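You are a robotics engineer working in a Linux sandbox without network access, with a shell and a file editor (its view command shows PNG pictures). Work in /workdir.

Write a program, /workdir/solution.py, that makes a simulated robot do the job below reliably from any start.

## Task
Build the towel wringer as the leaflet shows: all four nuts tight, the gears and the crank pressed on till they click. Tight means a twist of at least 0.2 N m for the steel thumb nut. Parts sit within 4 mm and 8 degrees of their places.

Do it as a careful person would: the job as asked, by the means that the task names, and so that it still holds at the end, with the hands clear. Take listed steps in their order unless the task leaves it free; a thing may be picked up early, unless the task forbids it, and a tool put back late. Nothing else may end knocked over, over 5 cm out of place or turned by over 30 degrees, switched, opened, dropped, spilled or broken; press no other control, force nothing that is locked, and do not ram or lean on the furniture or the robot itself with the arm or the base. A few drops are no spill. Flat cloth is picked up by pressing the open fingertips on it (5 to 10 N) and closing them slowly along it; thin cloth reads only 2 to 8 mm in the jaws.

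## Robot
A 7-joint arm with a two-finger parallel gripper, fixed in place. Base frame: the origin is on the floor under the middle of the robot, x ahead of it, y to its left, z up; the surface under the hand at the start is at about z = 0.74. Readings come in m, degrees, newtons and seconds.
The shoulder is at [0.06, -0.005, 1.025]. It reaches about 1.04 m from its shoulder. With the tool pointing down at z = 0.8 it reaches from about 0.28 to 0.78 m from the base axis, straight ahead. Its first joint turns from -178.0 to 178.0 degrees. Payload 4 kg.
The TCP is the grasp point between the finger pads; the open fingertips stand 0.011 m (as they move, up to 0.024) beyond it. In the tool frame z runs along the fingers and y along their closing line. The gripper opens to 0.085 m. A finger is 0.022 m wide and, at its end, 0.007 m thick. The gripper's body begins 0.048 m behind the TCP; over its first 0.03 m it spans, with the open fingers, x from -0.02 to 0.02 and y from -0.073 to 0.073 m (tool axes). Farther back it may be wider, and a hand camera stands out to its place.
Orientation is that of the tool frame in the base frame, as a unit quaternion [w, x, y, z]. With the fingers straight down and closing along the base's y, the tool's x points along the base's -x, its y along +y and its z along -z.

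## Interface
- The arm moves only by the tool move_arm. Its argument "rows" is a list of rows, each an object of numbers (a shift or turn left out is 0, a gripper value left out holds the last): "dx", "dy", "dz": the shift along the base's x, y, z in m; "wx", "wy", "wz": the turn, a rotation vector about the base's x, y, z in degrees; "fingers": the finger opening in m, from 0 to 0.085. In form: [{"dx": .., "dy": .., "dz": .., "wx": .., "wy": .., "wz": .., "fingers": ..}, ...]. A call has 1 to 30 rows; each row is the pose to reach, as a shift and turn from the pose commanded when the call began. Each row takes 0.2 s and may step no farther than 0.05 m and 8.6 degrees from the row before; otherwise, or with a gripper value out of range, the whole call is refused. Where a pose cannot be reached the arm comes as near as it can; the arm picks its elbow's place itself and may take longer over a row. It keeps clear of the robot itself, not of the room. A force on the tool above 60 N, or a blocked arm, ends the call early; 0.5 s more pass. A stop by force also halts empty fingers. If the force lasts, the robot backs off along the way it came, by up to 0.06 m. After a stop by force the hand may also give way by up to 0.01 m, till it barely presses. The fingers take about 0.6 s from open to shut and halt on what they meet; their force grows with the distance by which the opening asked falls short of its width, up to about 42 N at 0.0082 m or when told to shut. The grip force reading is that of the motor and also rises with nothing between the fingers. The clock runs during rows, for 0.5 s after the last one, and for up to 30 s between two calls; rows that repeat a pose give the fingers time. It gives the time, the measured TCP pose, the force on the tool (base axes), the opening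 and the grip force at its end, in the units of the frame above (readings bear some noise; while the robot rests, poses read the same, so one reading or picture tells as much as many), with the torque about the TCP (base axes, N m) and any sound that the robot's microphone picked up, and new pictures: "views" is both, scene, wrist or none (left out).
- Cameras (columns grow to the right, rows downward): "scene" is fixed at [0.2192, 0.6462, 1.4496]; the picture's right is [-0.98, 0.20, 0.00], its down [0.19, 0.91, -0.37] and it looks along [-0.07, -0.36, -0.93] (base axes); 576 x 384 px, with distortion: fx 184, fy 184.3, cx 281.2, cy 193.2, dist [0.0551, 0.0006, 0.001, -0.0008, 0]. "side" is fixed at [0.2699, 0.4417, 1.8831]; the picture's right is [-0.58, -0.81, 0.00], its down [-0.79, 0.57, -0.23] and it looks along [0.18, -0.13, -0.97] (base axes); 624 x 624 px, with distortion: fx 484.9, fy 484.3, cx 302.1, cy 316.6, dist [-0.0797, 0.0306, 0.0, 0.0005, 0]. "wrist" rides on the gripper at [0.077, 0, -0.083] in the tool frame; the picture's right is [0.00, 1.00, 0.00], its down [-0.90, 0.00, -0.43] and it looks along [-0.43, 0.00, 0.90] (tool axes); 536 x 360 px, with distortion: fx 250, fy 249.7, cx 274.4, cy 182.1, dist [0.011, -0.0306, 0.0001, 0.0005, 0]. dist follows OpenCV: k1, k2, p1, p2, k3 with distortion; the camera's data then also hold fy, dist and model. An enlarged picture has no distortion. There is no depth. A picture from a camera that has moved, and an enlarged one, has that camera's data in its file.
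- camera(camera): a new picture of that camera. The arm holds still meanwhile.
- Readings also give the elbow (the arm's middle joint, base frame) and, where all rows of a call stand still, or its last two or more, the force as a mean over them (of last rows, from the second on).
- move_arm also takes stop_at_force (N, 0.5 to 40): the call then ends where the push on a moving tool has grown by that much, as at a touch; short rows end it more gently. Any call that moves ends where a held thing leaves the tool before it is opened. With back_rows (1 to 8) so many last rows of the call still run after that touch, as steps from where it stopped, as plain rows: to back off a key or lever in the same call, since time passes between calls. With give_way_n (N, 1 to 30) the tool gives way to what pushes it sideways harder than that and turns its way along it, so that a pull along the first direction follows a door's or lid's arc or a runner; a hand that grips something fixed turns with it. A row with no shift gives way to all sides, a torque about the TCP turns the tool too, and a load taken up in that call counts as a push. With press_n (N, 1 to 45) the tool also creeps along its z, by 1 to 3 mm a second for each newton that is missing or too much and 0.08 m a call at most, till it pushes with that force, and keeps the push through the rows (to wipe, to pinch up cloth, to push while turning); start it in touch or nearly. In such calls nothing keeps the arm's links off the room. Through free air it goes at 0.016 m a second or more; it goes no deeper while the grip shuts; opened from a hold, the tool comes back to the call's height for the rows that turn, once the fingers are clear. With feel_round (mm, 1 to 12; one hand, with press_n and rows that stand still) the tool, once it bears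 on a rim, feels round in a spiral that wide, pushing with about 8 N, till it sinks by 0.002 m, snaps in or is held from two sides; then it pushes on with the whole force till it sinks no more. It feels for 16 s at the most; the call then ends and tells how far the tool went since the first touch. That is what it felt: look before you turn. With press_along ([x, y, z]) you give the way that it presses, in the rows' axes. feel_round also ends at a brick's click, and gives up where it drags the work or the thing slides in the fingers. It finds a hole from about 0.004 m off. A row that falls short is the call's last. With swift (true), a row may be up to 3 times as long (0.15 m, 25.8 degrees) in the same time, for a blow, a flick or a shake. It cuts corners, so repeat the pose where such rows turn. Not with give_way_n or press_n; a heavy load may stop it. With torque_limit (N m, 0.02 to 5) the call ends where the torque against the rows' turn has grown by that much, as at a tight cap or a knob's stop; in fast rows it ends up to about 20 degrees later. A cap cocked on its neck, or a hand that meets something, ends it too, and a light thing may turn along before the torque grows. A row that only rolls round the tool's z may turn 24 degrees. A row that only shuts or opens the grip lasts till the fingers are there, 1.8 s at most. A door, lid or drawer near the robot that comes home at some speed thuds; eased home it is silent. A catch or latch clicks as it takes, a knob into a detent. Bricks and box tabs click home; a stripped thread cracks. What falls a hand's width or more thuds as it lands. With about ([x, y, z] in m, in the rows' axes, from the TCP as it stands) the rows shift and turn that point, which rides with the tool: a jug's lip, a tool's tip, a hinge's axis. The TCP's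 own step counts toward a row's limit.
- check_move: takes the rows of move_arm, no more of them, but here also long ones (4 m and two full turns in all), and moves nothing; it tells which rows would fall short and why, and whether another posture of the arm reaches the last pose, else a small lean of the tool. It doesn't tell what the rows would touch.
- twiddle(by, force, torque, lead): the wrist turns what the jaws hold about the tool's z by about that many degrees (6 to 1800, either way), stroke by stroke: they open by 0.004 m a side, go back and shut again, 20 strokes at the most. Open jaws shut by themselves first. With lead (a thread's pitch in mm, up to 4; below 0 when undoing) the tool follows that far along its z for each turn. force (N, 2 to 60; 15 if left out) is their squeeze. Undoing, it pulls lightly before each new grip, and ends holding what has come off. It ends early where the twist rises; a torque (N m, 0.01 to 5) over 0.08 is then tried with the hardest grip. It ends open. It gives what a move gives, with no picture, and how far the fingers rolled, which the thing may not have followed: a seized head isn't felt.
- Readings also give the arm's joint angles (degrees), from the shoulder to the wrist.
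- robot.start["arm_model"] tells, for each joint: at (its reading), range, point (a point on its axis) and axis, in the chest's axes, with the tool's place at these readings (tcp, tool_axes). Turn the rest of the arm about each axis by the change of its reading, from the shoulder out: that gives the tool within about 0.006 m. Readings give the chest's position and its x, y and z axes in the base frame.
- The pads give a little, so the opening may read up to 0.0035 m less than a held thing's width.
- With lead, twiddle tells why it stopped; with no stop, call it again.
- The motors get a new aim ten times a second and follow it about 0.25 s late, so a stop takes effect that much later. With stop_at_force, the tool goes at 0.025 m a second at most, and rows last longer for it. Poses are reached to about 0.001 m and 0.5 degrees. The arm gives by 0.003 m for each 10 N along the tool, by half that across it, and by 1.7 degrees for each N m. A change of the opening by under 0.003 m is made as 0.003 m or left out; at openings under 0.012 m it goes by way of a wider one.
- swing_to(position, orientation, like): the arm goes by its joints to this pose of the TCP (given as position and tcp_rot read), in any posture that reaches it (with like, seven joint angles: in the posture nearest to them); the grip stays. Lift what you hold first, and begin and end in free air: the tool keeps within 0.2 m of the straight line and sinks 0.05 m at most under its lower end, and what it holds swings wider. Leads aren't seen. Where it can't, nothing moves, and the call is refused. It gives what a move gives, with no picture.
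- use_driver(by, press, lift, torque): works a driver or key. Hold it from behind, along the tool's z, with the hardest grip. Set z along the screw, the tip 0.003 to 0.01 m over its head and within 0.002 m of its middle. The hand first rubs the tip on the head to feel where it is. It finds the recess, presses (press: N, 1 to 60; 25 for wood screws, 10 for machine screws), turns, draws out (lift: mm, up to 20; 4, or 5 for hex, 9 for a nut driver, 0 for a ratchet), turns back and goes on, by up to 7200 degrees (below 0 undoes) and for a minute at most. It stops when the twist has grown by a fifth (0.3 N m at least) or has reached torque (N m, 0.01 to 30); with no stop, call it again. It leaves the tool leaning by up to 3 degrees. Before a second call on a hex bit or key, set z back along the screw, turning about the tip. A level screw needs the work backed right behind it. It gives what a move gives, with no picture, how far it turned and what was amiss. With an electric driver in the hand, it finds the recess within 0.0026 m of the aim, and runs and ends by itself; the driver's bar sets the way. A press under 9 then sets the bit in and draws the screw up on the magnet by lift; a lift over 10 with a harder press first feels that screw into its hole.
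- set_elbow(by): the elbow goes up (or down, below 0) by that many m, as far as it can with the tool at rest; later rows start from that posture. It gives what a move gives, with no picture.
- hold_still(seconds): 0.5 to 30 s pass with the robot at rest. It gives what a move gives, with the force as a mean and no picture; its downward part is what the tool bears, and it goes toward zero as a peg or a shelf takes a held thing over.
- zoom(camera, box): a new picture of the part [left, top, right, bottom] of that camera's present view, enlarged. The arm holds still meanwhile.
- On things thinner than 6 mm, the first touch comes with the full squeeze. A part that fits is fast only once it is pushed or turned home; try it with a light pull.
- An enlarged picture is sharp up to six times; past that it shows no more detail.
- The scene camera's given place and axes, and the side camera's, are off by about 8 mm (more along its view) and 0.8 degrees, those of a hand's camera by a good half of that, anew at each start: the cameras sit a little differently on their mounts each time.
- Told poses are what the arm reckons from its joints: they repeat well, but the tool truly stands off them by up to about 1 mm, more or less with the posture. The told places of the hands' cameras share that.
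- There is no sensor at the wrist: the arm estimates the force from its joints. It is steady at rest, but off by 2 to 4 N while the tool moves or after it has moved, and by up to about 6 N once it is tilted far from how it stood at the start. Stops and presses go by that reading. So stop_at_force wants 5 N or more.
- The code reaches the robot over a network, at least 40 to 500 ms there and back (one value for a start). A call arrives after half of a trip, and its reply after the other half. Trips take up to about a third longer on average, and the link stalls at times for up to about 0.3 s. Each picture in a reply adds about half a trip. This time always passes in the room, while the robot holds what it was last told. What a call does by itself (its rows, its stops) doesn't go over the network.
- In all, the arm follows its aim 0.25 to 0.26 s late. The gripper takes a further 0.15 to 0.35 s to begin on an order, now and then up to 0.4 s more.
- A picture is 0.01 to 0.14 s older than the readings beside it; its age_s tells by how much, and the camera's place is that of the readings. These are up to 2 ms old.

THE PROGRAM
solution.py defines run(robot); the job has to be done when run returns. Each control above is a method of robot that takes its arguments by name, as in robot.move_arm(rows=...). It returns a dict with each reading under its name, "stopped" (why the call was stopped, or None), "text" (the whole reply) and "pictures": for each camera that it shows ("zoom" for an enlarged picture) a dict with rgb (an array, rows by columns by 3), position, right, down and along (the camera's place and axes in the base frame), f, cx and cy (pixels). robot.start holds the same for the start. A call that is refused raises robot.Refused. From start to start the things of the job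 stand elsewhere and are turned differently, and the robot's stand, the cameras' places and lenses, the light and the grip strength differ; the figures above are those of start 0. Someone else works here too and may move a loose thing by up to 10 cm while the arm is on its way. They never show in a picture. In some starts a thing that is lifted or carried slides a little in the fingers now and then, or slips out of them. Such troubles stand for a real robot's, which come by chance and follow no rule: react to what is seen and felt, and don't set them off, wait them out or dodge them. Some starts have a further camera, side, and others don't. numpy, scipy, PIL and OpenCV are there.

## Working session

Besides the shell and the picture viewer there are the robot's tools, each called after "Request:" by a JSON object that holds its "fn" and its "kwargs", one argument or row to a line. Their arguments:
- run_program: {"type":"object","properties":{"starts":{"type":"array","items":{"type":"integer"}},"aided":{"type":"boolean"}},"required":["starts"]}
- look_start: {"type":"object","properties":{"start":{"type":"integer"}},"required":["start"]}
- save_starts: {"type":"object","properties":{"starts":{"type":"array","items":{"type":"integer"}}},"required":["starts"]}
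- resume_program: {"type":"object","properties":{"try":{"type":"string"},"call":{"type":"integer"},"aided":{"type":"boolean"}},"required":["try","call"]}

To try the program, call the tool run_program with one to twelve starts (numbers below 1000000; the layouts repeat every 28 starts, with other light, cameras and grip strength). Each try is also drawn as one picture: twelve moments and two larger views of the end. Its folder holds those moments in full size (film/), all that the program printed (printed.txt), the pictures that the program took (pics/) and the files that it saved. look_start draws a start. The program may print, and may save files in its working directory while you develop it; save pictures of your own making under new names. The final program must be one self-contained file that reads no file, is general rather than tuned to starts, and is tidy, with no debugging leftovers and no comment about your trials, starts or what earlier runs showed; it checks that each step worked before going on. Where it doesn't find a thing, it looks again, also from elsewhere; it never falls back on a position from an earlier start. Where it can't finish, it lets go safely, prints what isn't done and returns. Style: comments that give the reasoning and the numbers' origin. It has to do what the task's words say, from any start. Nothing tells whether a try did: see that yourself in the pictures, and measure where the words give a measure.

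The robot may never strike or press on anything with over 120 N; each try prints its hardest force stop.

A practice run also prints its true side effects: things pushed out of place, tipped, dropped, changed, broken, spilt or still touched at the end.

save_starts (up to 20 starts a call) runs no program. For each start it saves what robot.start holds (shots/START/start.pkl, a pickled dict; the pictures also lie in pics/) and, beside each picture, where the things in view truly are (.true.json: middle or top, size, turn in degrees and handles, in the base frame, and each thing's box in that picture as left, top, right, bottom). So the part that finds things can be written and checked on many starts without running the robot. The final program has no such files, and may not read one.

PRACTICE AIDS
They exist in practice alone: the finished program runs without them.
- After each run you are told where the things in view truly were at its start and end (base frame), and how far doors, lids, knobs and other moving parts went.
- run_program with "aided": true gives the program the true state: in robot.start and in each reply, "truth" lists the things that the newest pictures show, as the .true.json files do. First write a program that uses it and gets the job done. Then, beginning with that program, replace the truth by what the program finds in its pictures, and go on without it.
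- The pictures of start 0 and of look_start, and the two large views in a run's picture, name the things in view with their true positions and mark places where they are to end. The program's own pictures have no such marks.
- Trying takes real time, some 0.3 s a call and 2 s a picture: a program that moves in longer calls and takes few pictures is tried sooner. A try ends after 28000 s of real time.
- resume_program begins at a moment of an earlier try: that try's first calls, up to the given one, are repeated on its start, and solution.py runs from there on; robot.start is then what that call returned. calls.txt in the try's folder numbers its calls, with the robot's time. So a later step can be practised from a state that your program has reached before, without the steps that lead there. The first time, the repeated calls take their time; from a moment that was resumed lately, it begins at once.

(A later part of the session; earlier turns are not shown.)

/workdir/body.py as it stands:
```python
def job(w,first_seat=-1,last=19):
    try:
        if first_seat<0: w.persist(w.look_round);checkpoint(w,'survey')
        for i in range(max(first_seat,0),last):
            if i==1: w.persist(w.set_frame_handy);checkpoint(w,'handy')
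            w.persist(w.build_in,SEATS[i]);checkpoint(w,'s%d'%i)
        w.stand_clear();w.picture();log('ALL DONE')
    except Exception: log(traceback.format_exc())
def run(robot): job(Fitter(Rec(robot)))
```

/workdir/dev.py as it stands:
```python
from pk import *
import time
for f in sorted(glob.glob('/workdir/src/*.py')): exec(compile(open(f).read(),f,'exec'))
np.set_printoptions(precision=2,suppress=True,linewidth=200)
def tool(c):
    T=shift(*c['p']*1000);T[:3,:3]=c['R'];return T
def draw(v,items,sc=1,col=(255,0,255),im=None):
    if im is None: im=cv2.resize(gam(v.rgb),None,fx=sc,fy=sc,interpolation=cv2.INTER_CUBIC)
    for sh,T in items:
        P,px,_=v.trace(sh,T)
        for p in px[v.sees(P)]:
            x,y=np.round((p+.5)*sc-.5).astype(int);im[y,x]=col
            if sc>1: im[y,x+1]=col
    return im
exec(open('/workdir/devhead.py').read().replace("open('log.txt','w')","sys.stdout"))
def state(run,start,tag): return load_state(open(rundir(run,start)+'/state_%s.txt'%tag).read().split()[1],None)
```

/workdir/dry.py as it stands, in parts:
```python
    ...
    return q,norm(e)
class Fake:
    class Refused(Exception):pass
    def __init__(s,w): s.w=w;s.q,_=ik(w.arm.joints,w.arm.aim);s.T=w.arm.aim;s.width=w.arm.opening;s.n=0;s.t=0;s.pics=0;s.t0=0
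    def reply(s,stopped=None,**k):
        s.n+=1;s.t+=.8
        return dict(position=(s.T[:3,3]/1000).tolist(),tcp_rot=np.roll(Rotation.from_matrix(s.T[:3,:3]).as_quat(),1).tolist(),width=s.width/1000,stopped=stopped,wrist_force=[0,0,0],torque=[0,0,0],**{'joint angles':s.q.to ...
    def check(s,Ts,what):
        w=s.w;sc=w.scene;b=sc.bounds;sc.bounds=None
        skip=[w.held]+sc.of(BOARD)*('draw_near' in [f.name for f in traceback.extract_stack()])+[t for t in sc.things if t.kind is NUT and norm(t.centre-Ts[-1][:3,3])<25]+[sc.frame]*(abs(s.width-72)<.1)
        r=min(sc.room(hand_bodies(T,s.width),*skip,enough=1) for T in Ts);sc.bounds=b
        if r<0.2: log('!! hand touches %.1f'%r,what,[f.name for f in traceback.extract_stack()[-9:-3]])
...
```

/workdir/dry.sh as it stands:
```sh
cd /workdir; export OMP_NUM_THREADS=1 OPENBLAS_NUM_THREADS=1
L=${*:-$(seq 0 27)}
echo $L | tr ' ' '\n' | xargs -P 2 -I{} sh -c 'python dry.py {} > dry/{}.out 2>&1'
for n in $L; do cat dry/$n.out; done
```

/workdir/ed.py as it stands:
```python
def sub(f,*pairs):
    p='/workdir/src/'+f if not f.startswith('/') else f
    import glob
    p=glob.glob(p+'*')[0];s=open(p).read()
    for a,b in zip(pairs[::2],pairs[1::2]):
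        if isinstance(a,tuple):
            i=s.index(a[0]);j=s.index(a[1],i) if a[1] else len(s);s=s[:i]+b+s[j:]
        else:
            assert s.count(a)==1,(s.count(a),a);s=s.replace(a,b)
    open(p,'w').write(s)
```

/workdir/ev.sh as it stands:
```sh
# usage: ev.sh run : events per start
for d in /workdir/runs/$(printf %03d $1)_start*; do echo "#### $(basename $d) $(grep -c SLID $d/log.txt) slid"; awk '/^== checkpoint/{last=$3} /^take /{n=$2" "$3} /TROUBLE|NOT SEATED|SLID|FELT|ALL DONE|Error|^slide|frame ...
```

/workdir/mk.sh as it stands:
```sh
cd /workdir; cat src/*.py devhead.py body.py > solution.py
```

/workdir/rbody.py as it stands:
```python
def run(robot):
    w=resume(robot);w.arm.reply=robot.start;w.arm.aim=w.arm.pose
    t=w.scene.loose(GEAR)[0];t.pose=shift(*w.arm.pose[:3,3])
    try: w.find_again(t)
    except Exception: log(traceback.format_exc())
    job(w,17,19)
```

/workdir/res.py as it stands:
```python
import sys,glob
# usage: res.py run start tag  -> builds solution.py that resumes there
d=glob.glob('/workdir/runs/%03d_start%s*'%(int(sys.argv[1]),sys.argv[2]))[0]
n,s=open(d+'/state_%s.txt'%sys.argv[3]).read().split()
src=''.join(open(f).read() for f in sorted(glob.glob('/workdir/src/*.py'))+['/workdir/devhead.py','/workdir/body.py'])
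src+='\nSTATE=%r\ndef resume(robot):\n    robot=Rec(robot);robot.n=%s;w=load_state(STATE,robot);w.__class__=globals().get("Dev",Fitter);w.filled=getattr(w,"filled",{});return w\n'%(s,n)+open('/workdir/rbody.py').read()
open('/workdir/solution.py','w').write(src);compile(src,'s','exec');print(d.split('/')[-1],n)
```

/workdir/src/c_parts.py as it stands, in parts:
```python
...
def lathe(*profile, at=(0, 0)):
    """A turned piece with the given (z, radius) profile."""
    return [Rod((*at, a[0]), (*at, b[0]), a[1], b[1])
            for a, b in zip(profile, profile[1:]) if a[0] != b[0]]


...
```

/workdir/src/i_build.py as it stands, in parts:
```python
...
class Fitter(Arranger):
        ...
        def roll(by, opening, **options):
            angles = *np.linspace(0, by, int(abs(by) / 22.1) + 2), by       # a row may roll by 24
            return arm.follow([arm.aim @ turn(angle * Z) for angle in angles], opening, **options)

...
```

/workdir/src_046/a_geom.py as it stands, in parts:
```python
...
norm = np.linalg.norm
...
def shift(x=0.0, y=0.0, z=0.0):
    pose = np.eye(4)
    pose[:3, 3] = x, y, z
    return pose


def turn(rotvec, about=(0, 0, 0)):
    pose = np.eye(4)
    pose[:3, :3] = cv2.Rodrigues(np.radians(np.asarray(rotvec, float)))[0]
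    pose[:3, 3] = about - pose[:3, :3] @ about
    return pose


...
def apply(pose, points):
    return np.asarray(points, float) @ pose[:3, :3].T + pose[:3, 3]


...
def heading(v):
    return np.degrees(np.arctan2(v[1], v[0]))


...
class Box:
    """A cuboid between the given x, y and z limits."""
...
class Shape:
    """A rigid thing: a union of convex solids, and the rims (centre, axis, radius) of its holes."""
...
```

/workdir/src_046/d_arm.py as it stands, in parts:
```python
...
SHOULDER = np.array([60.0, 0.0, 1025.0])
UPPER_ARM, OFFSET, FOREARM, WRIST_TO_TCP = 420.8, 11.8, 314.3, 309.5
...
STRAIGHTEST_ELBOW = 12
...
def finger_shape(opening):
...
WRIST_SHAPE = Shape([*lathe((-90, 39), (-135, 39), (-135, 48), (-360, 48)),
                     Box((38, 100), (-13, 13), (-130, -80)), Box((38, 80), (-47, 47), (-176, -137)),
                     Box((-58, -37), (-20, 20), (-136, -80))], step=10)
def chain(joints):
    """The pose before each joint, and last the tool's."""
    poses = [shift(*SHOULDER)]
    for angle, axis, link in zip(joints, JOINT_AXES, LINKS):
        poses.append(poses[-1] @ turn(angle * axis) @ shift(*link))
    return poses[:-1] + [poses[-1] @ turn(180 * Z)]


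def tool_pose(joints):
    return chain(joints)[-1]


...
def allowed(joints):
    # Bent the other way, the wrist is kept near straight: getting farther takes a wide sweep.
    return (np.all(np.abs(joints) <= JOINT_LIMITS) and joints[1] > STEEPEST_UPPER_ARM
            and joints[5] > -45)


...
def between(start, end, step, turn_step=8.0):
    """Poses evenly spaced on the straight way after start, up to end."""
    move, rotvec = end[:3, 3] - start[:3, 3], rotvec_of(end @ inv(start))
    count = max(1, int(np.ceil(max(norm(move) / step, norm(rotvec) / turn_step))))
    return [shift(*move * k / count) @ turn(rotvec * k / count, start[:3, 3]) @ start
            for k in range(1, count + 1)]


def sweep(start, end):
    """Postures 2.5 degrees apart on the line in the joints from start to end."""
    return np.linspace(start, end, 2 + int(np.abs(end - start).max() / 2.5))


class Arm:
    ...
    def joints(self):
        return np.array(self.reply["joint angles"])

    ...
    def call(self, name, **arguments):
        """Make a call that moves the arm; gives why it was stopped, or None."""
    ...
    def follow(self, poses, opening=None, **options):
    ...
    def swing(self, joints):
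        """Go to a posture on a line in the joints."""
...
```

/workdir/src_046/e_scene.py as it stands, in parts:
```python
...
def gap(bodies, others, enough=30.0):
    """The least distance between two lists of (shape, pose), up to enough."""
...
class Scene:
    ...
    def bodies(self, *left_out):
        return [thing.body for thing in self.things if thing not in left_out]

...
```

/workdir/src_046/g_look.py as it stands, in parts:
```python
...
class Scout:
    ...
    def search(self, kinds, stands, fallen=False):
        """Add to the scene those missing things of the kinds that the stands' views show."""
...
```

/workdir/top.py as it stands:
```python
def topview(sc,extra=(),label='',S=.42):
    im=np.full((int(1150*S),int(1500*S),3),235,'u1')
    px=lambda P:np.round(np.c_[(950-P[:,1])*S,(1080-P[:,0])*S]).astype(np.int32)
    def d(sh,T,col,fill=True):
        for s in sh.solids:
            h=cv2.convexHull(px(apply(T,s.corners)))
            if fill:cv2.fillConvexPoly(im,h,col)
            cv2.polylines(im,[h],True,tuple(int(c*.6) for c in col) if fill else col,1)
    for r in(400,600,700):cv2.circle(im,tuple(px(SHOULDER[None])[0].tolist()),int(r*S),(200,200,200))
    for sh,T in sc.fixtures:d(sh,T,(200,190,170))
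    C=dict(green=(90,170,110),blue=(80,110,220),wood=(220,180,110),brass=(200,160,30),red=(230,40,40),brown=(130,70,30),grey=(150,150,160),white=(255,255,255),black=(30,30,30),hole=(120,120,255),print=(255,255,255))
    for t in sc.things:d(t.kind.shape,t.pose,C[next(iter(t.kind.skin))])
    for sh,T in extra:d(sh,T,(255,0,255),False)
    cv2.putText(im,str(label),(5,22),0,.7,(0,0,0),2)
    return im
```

View /workdir/m.jpg

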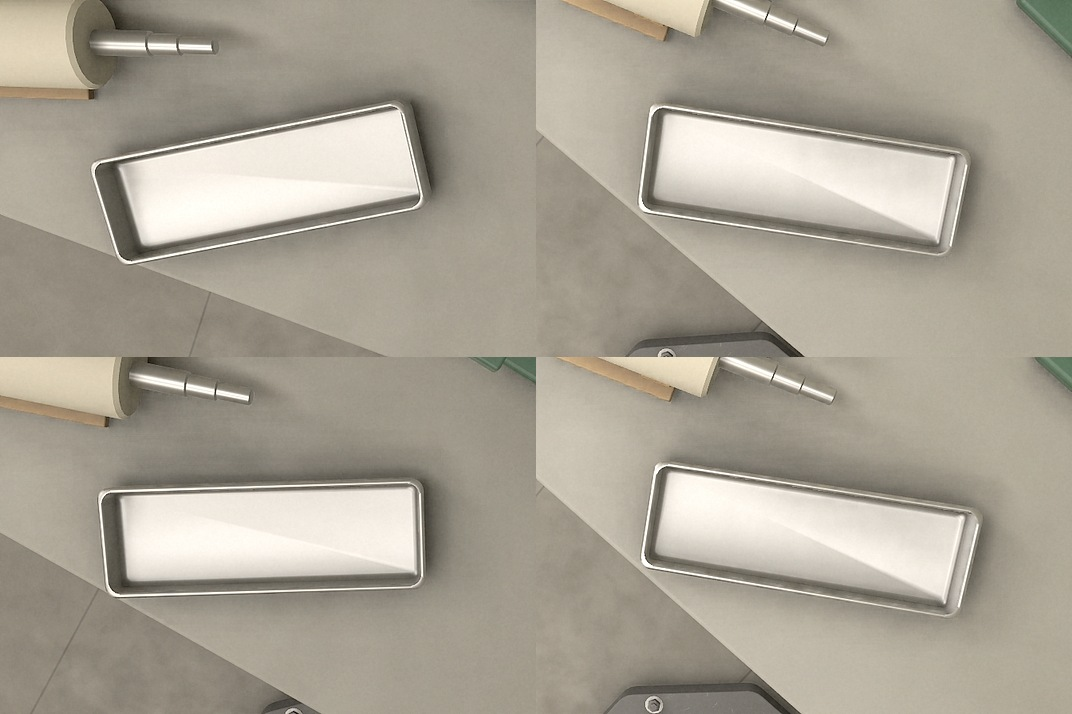

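```bash
cd /workdir && grep -h -B1 -A1 REFUSED runs/048_start*/log.txt | sed -E "s/ +/ /g; s/F \[[^]]*\] w [0-9.]+ [0-9.]+//" | cut -c1-330 | head -60
```

```text
 #346 move_arm {'rows': 14} t 798.5 [ 141. 753.2 1050.1]  q [73, 62, -2, 11, -25, 91, 67] 
 #347 swing_to {'like': [67.63, 29.57, 0.0, 73.91, 8.09, 105.56, -154.57]} REFUSED it found no way there; nothing moved
 #348 move_arm {'rows': 30} t 805.5 [ 189.2 631.8 1028. ]  q [75, 51, 13, 33, -24, 97, -5] 
--
 #971 move_arm {'rows': 2} t 2171.4 [526. 84.2 810.1]  q [-18, 42, -4, 127, -103, 39, -14] 
 #972 swing_to {'like': [-13.89, 58.61, 0.0, 74.53, -48.25, 67.75, 129.57]} REFUSED it found no way there; nothing moved
 #973 move_arm {'rows': 30} t 2178.3 [617.5 109.1 833.1]  q [-18, 51, -4, 100, -73, 53, 60] 
--
 #727 move_arm {'rows': 12} t 1718.0 [ 421.1 -171.7 1020.4]  q [-13, 16, 3, 94, 14, 74, -110] 
 #728 swing_to {'like': [82.26, 28.86, 0.0, 129.84, 78.0, 78.43, 21.6]} REFUSED it found no way there; nothing moved
 #729 move_arm {'rows': 30} t 1724.8 [427.6 6.4 997.6]  q [20, 26, -27, 114, 56, 86, -42] 
--
 #199 move_arm {'rows': 9} t 481.4 [857.5 -76.6 959.6]  q [-20, 66, 1, 26, -45, 75, -102] 
 #200 swing_to {'like': [-3.49, 53.65, 0.55, 53.38, -2.41, 79.14, -25.9]} REFUSED it found no way there; nothing moved
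 #201 move_arm {'rows': 30} t 488.4 [671.5 -26.7 874.6]  q [-2, 54, 6, 52, -8, 80, -26] 
--
 #862 move_arm {'rows': 11} t 2074.8 [459.2 110.2 990.3]  q [27, 18, 1, 97, 16, 67, -102] 
 #863 swing_to {'like': [87.11, 39.15, 0.0, 113.89, 71.86, 82.12, 26.52]} REFUSED it found no way there; nothing moved
 #864 move_arm {'rows': 30} t 2076.3 [448.7 114.7 980.9]  q [29, 20, -2, 99, 21, 68, -95] stopped in row 4: the held thing left the tool; the commanded pose is now the measured one {'heard': 'thud', 'stopped in row 4': 'the held thing left the tool; the commanded pose is now the measured one'}
--
 #885 move_arm {'rows': 12} t 2120.5 [ 451. -61.9 1020.1]  q [3, 15, 1, 96, 15, 73, -107] 
 #886 swing_to {'like': [87.25, 35.46, 0.0, 112.97, 71.27, 83.86, 30.86]} REFUSED it found no way there; nothing moved
 #887 move_arm {'rows': 30} t 2127.3 [438.7 97.9 996.3]  q [30, 29, -25, 104, 52, 88, -40] 
--
 #914 move_arm {'rows': 11} t 2196.4 [439.5 83.2 990.3]  q [24, 16, 1, 100, 15, 68, -109] 
 #915 swing_to {'like': [84.58, 38.96, 0.0, 114.57, 74.16, 80.95, 26.36]} REFUSED it found no way there; nothing moved
 #916 move_arm {'rows': 30} t 2203.3 [422.5 152.5 969.1]  q [43, 31, -20, 107, 53, 83, -42] 
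--
 #986 move_arm {'rows': 2} t 2358.8 [ 470.9 -201.6 809.7]  q [-7, 43, 2, 100, 35, 51, 44] 
 #987 swing_to {'like': [0.88, 65.88, 0.0, 71.64, 49.51, 85.16, -143.59]} REFUSED it found no way there; nothing moved
 #988 move_arm {'rows': 30} t 2365.7 [ 494.4 -219.4 805.5]  q [9, 54, 24, 90, 23, 56, -16] 
--
 #730 move_arm {'rows': 7} t 1778.4 [ 374.2 -249.5 871. ]  q [-29, 17, 14, 138, 63, -6, 115] 
 #731 swing_to {'like': [-19.95, 65.82, 0.0, 57.03, 26.71, 111.03, -154.49]} REFUSED it found no way there; nothing moved
 #732 move_arm {'rows': 30} t 1785.6 [ 382.9 -373.9 863.2]  q [-10, 33, 33, 116, 26, 18, 65] 
--
 #741 swing_to {'like': [-21.24, 52.08, 1.85, 91.76, 78.96, 58.69, -62.65]} t 1822.3 [ 488.1 -461.4 876.5]  q [-21, 52, 3, 92, 78, 58, -62] {'hardest press of base, trunk or arm so far': '69 N', 'stops so far': 1}
 #742 swing_to {'like': [-23.79, 33.15, 0.0, 127.23, 134.52, 11.59, 29.61]} REFUSED it found no way there; nothing moved
 #743 move_arm {'rows': 30} t 1829.3 [ 519.2 -299.9 829.5]  q [-22, 36, 2, 120, 125, 19, 11] {'hardest press of base, trunk or arm so far': '69 N', 'stops so far': 1}
--
 #761 move_arm {'rows': 2} t 1858.6 [ 479.6 -232.8 810.3]  q [-29, 33, -4, 127, 141, 11, 26] {'hardest press of base, trunk or arm so far': '69 N', 'stops so far': 1}
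 #762 swing_to {'like': [-24.46, 52.53, -1.95, 91.04, 83.4, 59.25, -65.11]} REFUSED it found no way there; nothing moved
 #763 move_arm {'rows': 30} t 1865.7 [ 527.4 -459.3 876.1]  q [-28, 49, -7, 98, 96, 53, -48] {'hardest press of base, trunk or arm so far': '69 N', 'stops so far': 1}
--
 #735 move_arm {'rows': 10} t 1788.0 [292.4 7. 959.6]  q [-30, 6, 3, 127, -27, 67, -42] 
 #736 swing_to {'like': [-37.86, 42.28, 0.0, 92.35, -45.9, 89.44, 143.73]} REFUSED it found no way there; nothing moved
 #737 move_arm {'rows': 30} t 1795.1 [371. -7.4 968.8]  q [-39, 21, -6, 113, -33, 74, 30] 
--
 #829 move_arm {'rows': 6} t 1965.1 [610.9 -96.4 900.8]  q [-18, 38, 1, 81, -18, 58, 87] 
 #830 swing_to {'like': [-21.09, 72.59, 0.0, 50.12, -60.88, 104.52, -49.6]} REFUSED it found no way there; nothing moved
 #831 move_arm {'rows': 30} t 1971.8 [630.7 11. 873.9]  q [-18, 57, 5, 64, -45, 85, 14] 
```

```bash
cd /workdir && cat > t.py <<'E'
from ed import sub
sub('d_',('    def swing(self, joints):',None),'''    def swing(self, joints, halvings=4):
        """Go to a posture on a line in the joints."""
        poses = [tool_pose(step) for step in sweep(self.joints, joints)]
        stray = np.array([pose[:3, 3] for pose in poses])
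        stray -= np.linspace(stray[0], stray[-1], len(stray))
        # swing_to keeps to that line only where the tool neither strays nor dips much on it.
        if norm(stray, axis=1).max() < 150 and stray[:, 2].min() > -35:
            quaternion = np.roll(Rotation.from_matrix(poses[-1][:3, :3]).as_quat(), 1)
            with contextlib.suppress(Trouble):
                return self.call("swing_to", position=(poses[-1][:3, 3] / 1000).tolist(),
                                 orientation=quaternion.tolist(), like=joints.tolist())
        if halvings:
            return (self.swing((self.joints + joints) / 2, halvings - 1)
                    or self.swing(joints, halvings - 1))
        # Rows take the tool the same way, but let the elbow wander, so they do short pieces only.
        return self.follow([pose for start, end in zip([self.aim] + poses[1:], poses[1:])
                            for pose in between(start, end, 30)] + poses[-1:])
''')
sub('c_','tipped=(180 * X, 90 * X), sure=0.33,     #','tipped=(90 * X,), sure=0.33,      #')
E
python t.py; sed -n 1,45p src/a_geom.py
cat > t3.py <<'E'
exec(open('dev.py').read())
import re
def log(*a):pass
FA=Shape(lathe((-50,60),(100,60),(314,48)),step=15)
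for d in sorted(glob.glob('runs/%s_start*'%sys.argv[1])):
    st=int(d.split('start')[1]);w=None;out=[]
    for l in open(d+'/log.txt'):
        if l.startswith('== checkpoint'): w=state(int(sys.argv[1]),st,l.split()[2]);tag=l.split()[2]
        m=re.search(r' q (\[[^]]*\])',l)
        if m and w:
            q=np.array(eval(m.group(1)),float);C=chain(q);F=C[3]@turn(q[3]*Y)
            if apply(F,FA.corners)[:,2].min()>1040: continue
            g=gap([(FA,F)],w.scene.bodies(),60)
            if g<40: out.append((round(g),l.split()[0],tag,q.astype(int).tolist()))
    print(st,sorted(out)[:3])
E
python t3.py 048
```

```text
import copy
import itertools
from collections import namedtuple
from functools import cached_property, lru_cache
from operator import itemgetter

import cv2
import numpy as np
from scipy.spatial import ConvexHull
from scipy.spatial.transform import Rotation

# ---------------------------------------------------------------------------------------------
# Geometry. Lengths are in mm, angles in degrees, poses are 4 x 4 matrices.
# ---------------------------------------------------------------------------------------------

X, Y, Z = np.eye(3)
inv = np.linalg.inv
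norm = np.linalg.norm
first, second = itemgetter(0), itemgetter(1)


def unit(v):
    return v / np.maximum(norm(v, axis=-1, keepdims=True), 1e-12)


def shift(x=0.0, y=0.0, z=0.0):
    pose = np.eye(4)
    pose[:3, 3] = x, y, z
    return pose


def turn(rotvec, about=(0, 0, 0)):
    pose = np.eye(4)
    pose[:3, :3] = cv2.Rodrigues(np.radians(np.asarray(rotvec, float)))[0]
    pose[:3, 3] = about - pose[:3, :3] @ about
    return pose


def rotvec_of(pose):
    return Rotation.from_matrix(pose[:3, :3]).as_rotvec(degrees=True)


def apply(pose, points):
    return np.asarray(points, float) @ pose[:3, :3].T + pose[:3, 3]

152 []
153 []
154 []
155 []
156 []
157 [(3, '#736', 's17', [5, 90, 83, 58, -33, 110, -111]), (3, '#737', 's17', [5, 90, 83, 58, -34, 110, -112]), (3, '#738', 's17', [5, 90, 83, 58, -33, 110, -112])]
158 []
159 []
160 []
161 []
162 []
163 []
```

```bash
cd /workdir && python - <<'E'
from ed import sub
sub('a_','import copy\n','import contextlib\nimport copy\n')
sub('/workdir/dry.py',"        s.n+=1;s.t+=.8\n","""        s.n+=1;s.t+=.8
        F=chain(s.q)[3]@turn(s.q[3]*Y)
        if apply(F,FA.corners)[:,2].min()<1040:
            g=gap([(FA,F)],s.w.scene.bodies(s.w.held),40)
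            if g<25: log('!! forearm %.0f'%g,s.q.round())
""","class Fake:","FA=Shape(lathe((-50,60),(100,60),(314,48)),step=15)\nclass Fake:")
sub('/workdir/ev.sh','|REFUSED/{','|REFUSED|leant/{')
E
echo 'def run(robot): job(resume(robot),0,1)' > rbody.py; python res.py 48 160 survey; (sh dry.sh > dry_all.txt 2>&1 &)
```

```text
048_start160 83
```

Request:
{"fn": "resume_program", "kwargs": {
  "try": "048_start160",
  "call": 83
}}

```text
start 160: the program ran to its end; ended at 313 s after 46 calls; force stops 0; side effects: none; picture: runs/049_start160/film.png
truly, at the start (base frame, m): wringer frame middle [0.36, 0.544, 0.841], turned -45.0 degrees; drip pan middle [0.187, 0.47, 0.751], turned -12.0 degrees; bearing block middle [0.284, 0.303, 0.753], turned -111.0 degrees; pressure saddle middle [0.667, 0.562, 0.752], turned -86.0 degrees; coil spring middle [0.514, 0.454, 0.753], turned 125.0 degrees; bearing block middle [0.555, 0.181, 0.753], turned -168.0 degrees; pressure saddle middle [0.579, 0.521, 0.752], turned -150.0 degrees; coil spring middle [0.602, 0.26, 0.753], turned 2.0 degrees; lower roller middle [0.011, 0.626, 0.768], turned -114.0 degrees; upper roller middle [0.037, 0.702, 0.768], turned -115.0 degrees; feed board middle [0.145, 0.765, 0.762], turned -53.0 degrees; feed board middle [0.205, 0.81, 0.762], turned -53.0 degrees; bridge middle [0.636, 0.362, 0.762], turned -41.0 degrees; steel thumb nut middle [0.592, 0.141, 0.747], turned 106.0 degrees; steel thumb nut middle [0.642, 0.048, 0.747], turned 167.0 degrees; steel thumb nut middle [0.449, 0.239, 0.747], turned -133.0 degrees
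truly, at the end (base frame, m): wringer frame middle [0.36, 0.544, 0.841], turned -45.0 degrees; drip pan middle [0.361, 0.543, 0.763], turned -45.0 degrees; bearing block middle [0.284, 0.303, 0.753], turned -111.0 degrees; pressure saddle middle [0.667, 0.562, 0.752], turned -86.0 degrees; coil spring middle [0.514, 0.454, 0.753], turned 125.0 degrees; bearing block middle [0.555, 0.181, 0.753], turned -168.0 degrees; pressure saddle middle [0.579, 0.521, 0.752], turned -150.0 degrees; coil spring middle [0.602, 0.26, 0.753], turned 2.0 degrees; lower roller middle [0.011, 0.626, 0.768], turned -114.0 degrees; upper roller middle [0.037, 0.702, 0.768], turned -115.0 degrees; feed board middle [0.145, 0.765, 0.762], turned -53.0 degrees; feed board middle [0.205, 0.81, 0.762], turned -53.0 degrees; bridge middle [0.636, 0.362, 0.762], turned -41.0 degrees; steel thumb nut middle [0.592, 0.141, 0.747], turned 106.0 degrees; steel thumb nut middle [0.642, 0.048, 0.747], turned 167.0 degrees; steel thumb nut middle [0.449, 0.239, 0.747], turned -133.0 degrees
```

```bash
cd /workdir && sh ev.sh 49; sleep 560; pgrep -f dry.py | wc -l
```

```text
#### 049_start160 0 slid
  23 > (drip pan) TROUBLE it was no longer where it had been seen
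  63 > (drip pan) FELT to 0.5
  78 >s0 (drip pan) ALL DONE
5
```

```bash
cd /workdir && for i in $(seq 55); do pgrep -f 'python dry.py' >/dev/null || break; sleep 10; done; cat dry_all.txt
```

```text
#### start 0 calls 531 pics 149 cpu 40 stopovers 1 vias 0 True
#### start 1 calls 572 pics 165 cpu 54 stopovers 2 vias 0 True
  after s0 slide [-33.92   1.21   0.  ] [ 0.  0. 15.] []
#### start 2 calls 579 pics 167 cpu 118 stopovers 3 vias 0 True
  after s0 slide [-14.7  -17.24   0.  ] [ 0.  0. 10.] []
  after s14 !! forearm 21 [  50.   76.    0.   52.   57.   82. -131.]
  after s14 !! forearm 17 [  50.   77.    0.   52.   57.   82. -131.]
#### start 3 calls 607 pics 173 cpu 58 stopovers 4 vias 0 True
  after s0 slide [-72.62  96.35   0.  ] [  0.   0. -20.] []
#### start 4 calls 619 pics 175 cpu 89 stopovers 4 vias 0 True
  after s0 slide [-101.17  -16.89    0.  ] [  0.   0. -10.] ['thumb nut']
#### start 5 calls 411 pics 127 cpu 31 stopovers 0 vias 0 False
  after s0 slide [-21.34  -7.62   0.  ] [ 0.  0. 10.] []
  after s14 !! survey
  after s14 TROUBLE it is nowhere to be seen
#### start 6 calls 621 pics 177 cpu 75 stopovers 2 vias 0 True
  after s0 slide [ -28.52 -164.14    0.  ] [ 0.  0. 50.] ['spring', 'thumb nut', 'thumb nut']
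#### start 7 calls 547 pics 159 cpu 58 stopovers 1 vias 0 True
  after s0 slide [-22.08   4.61   0.  ] [0. 0. 5.] []
#### start 8 calls 555 pics 154 cpu 53 stopovers 2 vias 0 True
#### start 9 calls 532 pics 149 cpu 47 stopovers 1 vias 0 True
#### start 10 calls 580 pics 165 cpu 68 stopovers 1 vias 0 True
  after s0 slide [ -8.21 -81.83   0.  ] [ 0.  0. 55.] ['thumb nut']
#### start 11 calls 591 pics 171 cpu 69 stopovers 2 vias 0 True
  after s0 slide [-33.97 -25.13   0.  ] [  0.   0. -15.] ['spring', 'pressure saddle']
#### start 12 calls 655 pics 185 cpu 96 stopovers 3 vias 0 True
  after s0 slide [ 32.26 -91.66   0.  ] [ 0.  0. 40.] ['spring', 'pressure saddle', 'thumb nut', 'thumb nut']
#### start 13 calls 589 pics 167 cpu 52 stopovers 2 vias 0 True
  after s0 slide [  -1.62 -106.81    0.  ] [ 0.  0. 35.] ['thumb nut']
#### start 14 calls 552 pics 159 cpu 44 stopovers 1 vias 0 True
  after s0 slide [ -7.14 -44.58   0.  ] [  0.   0. -20.] []
#### start 15 calls 520 pics 144 cpu 50 stopovers 0 vias 0 True
#### start 16 calls 584 pics 167 cpu 61 stopovers 3 vias 0 True
  after s0 slide [-67.59  18.2    0.  ] [ 0.  0. -0.] []
#### start 17 calls 536 pics 149 cpu 45 stopovers 1 vias 0 True
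#### start 18 calls 578 pics 167 cpu 82 stopovers 3 vias 0 True
  after s0 slide [-47.96  33.71   0.  ] [  0.   0. -25.] []
#### start 19 calls 554 pics 153 cpu 64 stopovers 2 vias 0 True
#### start 20 calls 560 pics 163 cpu 55 stopovers 2 vias 0 True
  after s0 slide [-14.52 -17.4    0.  ] [ 0.  0. 10.] []
#### start 21 calls 538 pics 149 cpu 47 stopovers 1 vias 0 True
  after s17 !! forearm 11 [  45.   66.    0.   72.   49.   85. -144.]
  after s17 !! forearm -1 [  45.   68.    0.   71.   50.   84. -145.]
  after s17 !! forearm -7 [  45.   69.    0.   71.   50.   84. -145.]
  after s17 !! forearm 17 [  45.   65.    0.   72.   49.   86. -143.]
#### start 22 calls 576 pics 159 cpu 68 stopovers 3 vias 0 True
#### start 23 calls 542 pics 153 cpu 65 stopovers 2 vias 0 True
#### start 24 calls 553 pics 159 cpu 46 stopovers 1 vias 0 True
  after s0 slide [-58.07  29.12   0.  ] [  0.   0. -15.] []
#### start 25 calls 539 pics 151 cpu 45 stopovers 1 vias 0 True
  after s17 !! forearm 25 [   1.   66.    0.   72.   50.   85. -144.]
  after s17 !! forearm 24 [   1.   68.    0.   71.   50.   84. -145.]
#### start 26 calls 563 pics 157 cpu 60 stopovers 3 vias 0 True
  after s17 !! forearm 21 [  -6.   55.    2.   98.   43.   61. -151.]
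#### start 27 calls 538 pics 149 cpu 40 stopovers 1 vias 0 True
```

```bash
cd /workdir && grep -n "hand_bodies\|WRIST_SHAPE" src/*.py | cut -c1-150; python - <<'E'
from ed import sub
sub('d_','''                     Box((-58, -37), (-20, 20), (-136, -80))], step=10)
''','''                     Box((-58, -37), (-20, 20), (-136, -80))], step=10)
# The forearm's lower half, in axes at the wrist; the rest of the arm stays above all things.
FOREARM_SHAPE = Shape(lathe((-180, 56), (-30, 48)), step=15)
''',
('def posture(pose, bend=1):','    joints = np.array([bearing'),'''def reach_for(wrist):
    """The bearing and the shoulder's and elbow's angles that bring the wrist nearest to a point."""
    way = wrist - SHOULDER
    cos = np.clip((way @ way - UPPER_ARM ** 2 - FOREARM ** 2) / (2 * UPPER_ARM * FOREARM), -1, 1)
    shoulder = (heading((way[2], norm(way[:2])))
                - heading((UPPER_ARM + FOREARM * cos, FOREARM * np.sqrt(1 - cos ** 2))))
    return heading(way), shoulder, np.degrees(np.arccos(cos))


def posture(pose, bend=1):
    """Joint angles for a tool pose, elbow up and wrist bent to the side bend; None if none."""
    bearing, shoulder, elbow = reach_for(apply(pose, -WRIST_TO_TCP * Z))
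    rest = (turn(bearing * Z) @ turn((shoulder + elbow) * Y))[:3, :3].T @ pose[:3, :3]
''',
'''            and joints[5] > -45)''','''            and joints[3] > STRAIGHTEST_ELBOW and joints[5] > -45)''')
sub('g_','if allowed(via) and via[3] > STRAIGHTEST_ELBOW:','if allowed(via):')
sub('e_','''def hand_bodies(pose, opening):
    return [(finger_shape(round(opening)), pose), (WRIST_SHAPE, pose)]
''','''def finger_bodies(pose, opening):
    return [(finger_shape(round(opening)), pose)]


def hand_bodies(pose, opening):
    """(shape, pose) of the fingers, the wrist and the forearm, for a tool pose."""
    wrist = apply(pose, -WRIST_TO_TCP * Z)
    bearing, shoulder, elbow = reach_for(wrist)
    forearm = shift(*wrist) @ turn(bearing * Z) @ turn((shoulder + elbow) * Y)
    return finger_bodies(pose, opening) + [(WRIST_SHAPE, pose), (FOREARM_SHAPE, forearm)]
''')
E
sed -i -E 's/hand_bodies\(([a-z.]+), ([a-z.]+)\)\[:1\]/finger_bodies(\1, \2)/' src/*.py; grep -n "finger_bodies\|allowed(" src/*.py | cut -c1-150; sh dry.sh 2 21 25 26
```

```text
src/d_arm.py:45:WRIST_SHAPE = Shape([*lathe((-90, 39), (-135, 39), (-135, 48), (-360, 48)),
src/e_scene.py:46:def hand_bodies(pose, opening):
src/e_scene.py:47:    return [(finger_shape(round(opening)), pose), (WRIST_SHAPE, pose)]
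src/f_grasp.py:114:        return all(scene.room(hand_bodies(shift(*share * way) @ tool, opening), thing,
src/f_grasp.py:120:            if (gap(hand_bodies(tool, width + play), [(thing.kind.shape, pose)], 2) >= 1.5
src/f_grasp.py:138:                    for body in hand_bodies(tool @ shift(z=-back), grasp.width)]
src/f_grasp.py:266:            if reached(tools) and scene.room(hand_bodies(tools[0], 52), *scene.things) > 10:
src/g_look.py:78:        return self.scene.room(hand_bodies(pose, self.arm.opening) + self.load(pose), self.held,
src/g_look.py:186:        self.lens.hand = hand_bodies(self.arm.pose, self.arm.opening)[:1]
src/g_look.py:200:        view.hand = hand_bodies(self.arm.pose, self.arm.opening)[:1]
src/i_build.py:363:            lens.pose, lens.hand = pose @ CAMERA, hand_bodies(pose, arm.opening)[:1]
src/d_arm.py:69:def allowed(joints):
src/d_arm.py:90:    return joints if allowed(joints) else None
src/e_scene.py:46:def finger_bodies(pose, opening):
src/e_scene.py:55:    return finger_bodies(pose, opening) + [(WRIST_SHAPE, pose), (FOREARM_SHAPE, forearm)]
src/g_look.py:116:            if allowed(via):
src/g_look.py:186:        self.lens.hand = finger_bodies(self.arm.pose, self.arm.opening)
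src/g_look.py:200:        view.hand = finger_bodies(self.arm.pose, self.arm.opening)
src/i_build.py:363:            lens.pose, lens.hand = pose @ CAMERA, finger_bodies(pose, arm.opening)
#### start 2 calls 579 pics 167 cpu 120 stopovers 3 vias 0 True
  after s0 slide [-14.7  -17.24   0.  ] [ 0.  0. 10.] []
  after s14 !! forearm 21 [  50.   76.    0.   52.   57.   82. -131.]
  after s14 !! forearm 17 [  50.   77.    0.   52.   57.   82. -131.]
#### start 21 calls 549 pics 153 cpu 61 stopovers 2 vias 0 True
#### start 25 calls 539 pics 151 cpu 55 stopovers 1 vias 0 True
  after s17 !! forearm 25 [   1.   66.    0.   72.   50.   85. -144.]
  after s17 !! forearm 24 [   1.   68.    0.   71.   50.   84. -145.]
#### start 26 calls 563 pics 157 cpu 71 stopovers 3 vias 0 True
  after s17 !! forearm 21 [  -6.   55.    2.   98.   43.   61. -151.]
```

```bash
cd /workdir && awk 'length>100' src/*.py | grep -v 'log(' ; sh mk.sh; rm -rf src_049; cp -r src src_049
```

```text
(no output)
```

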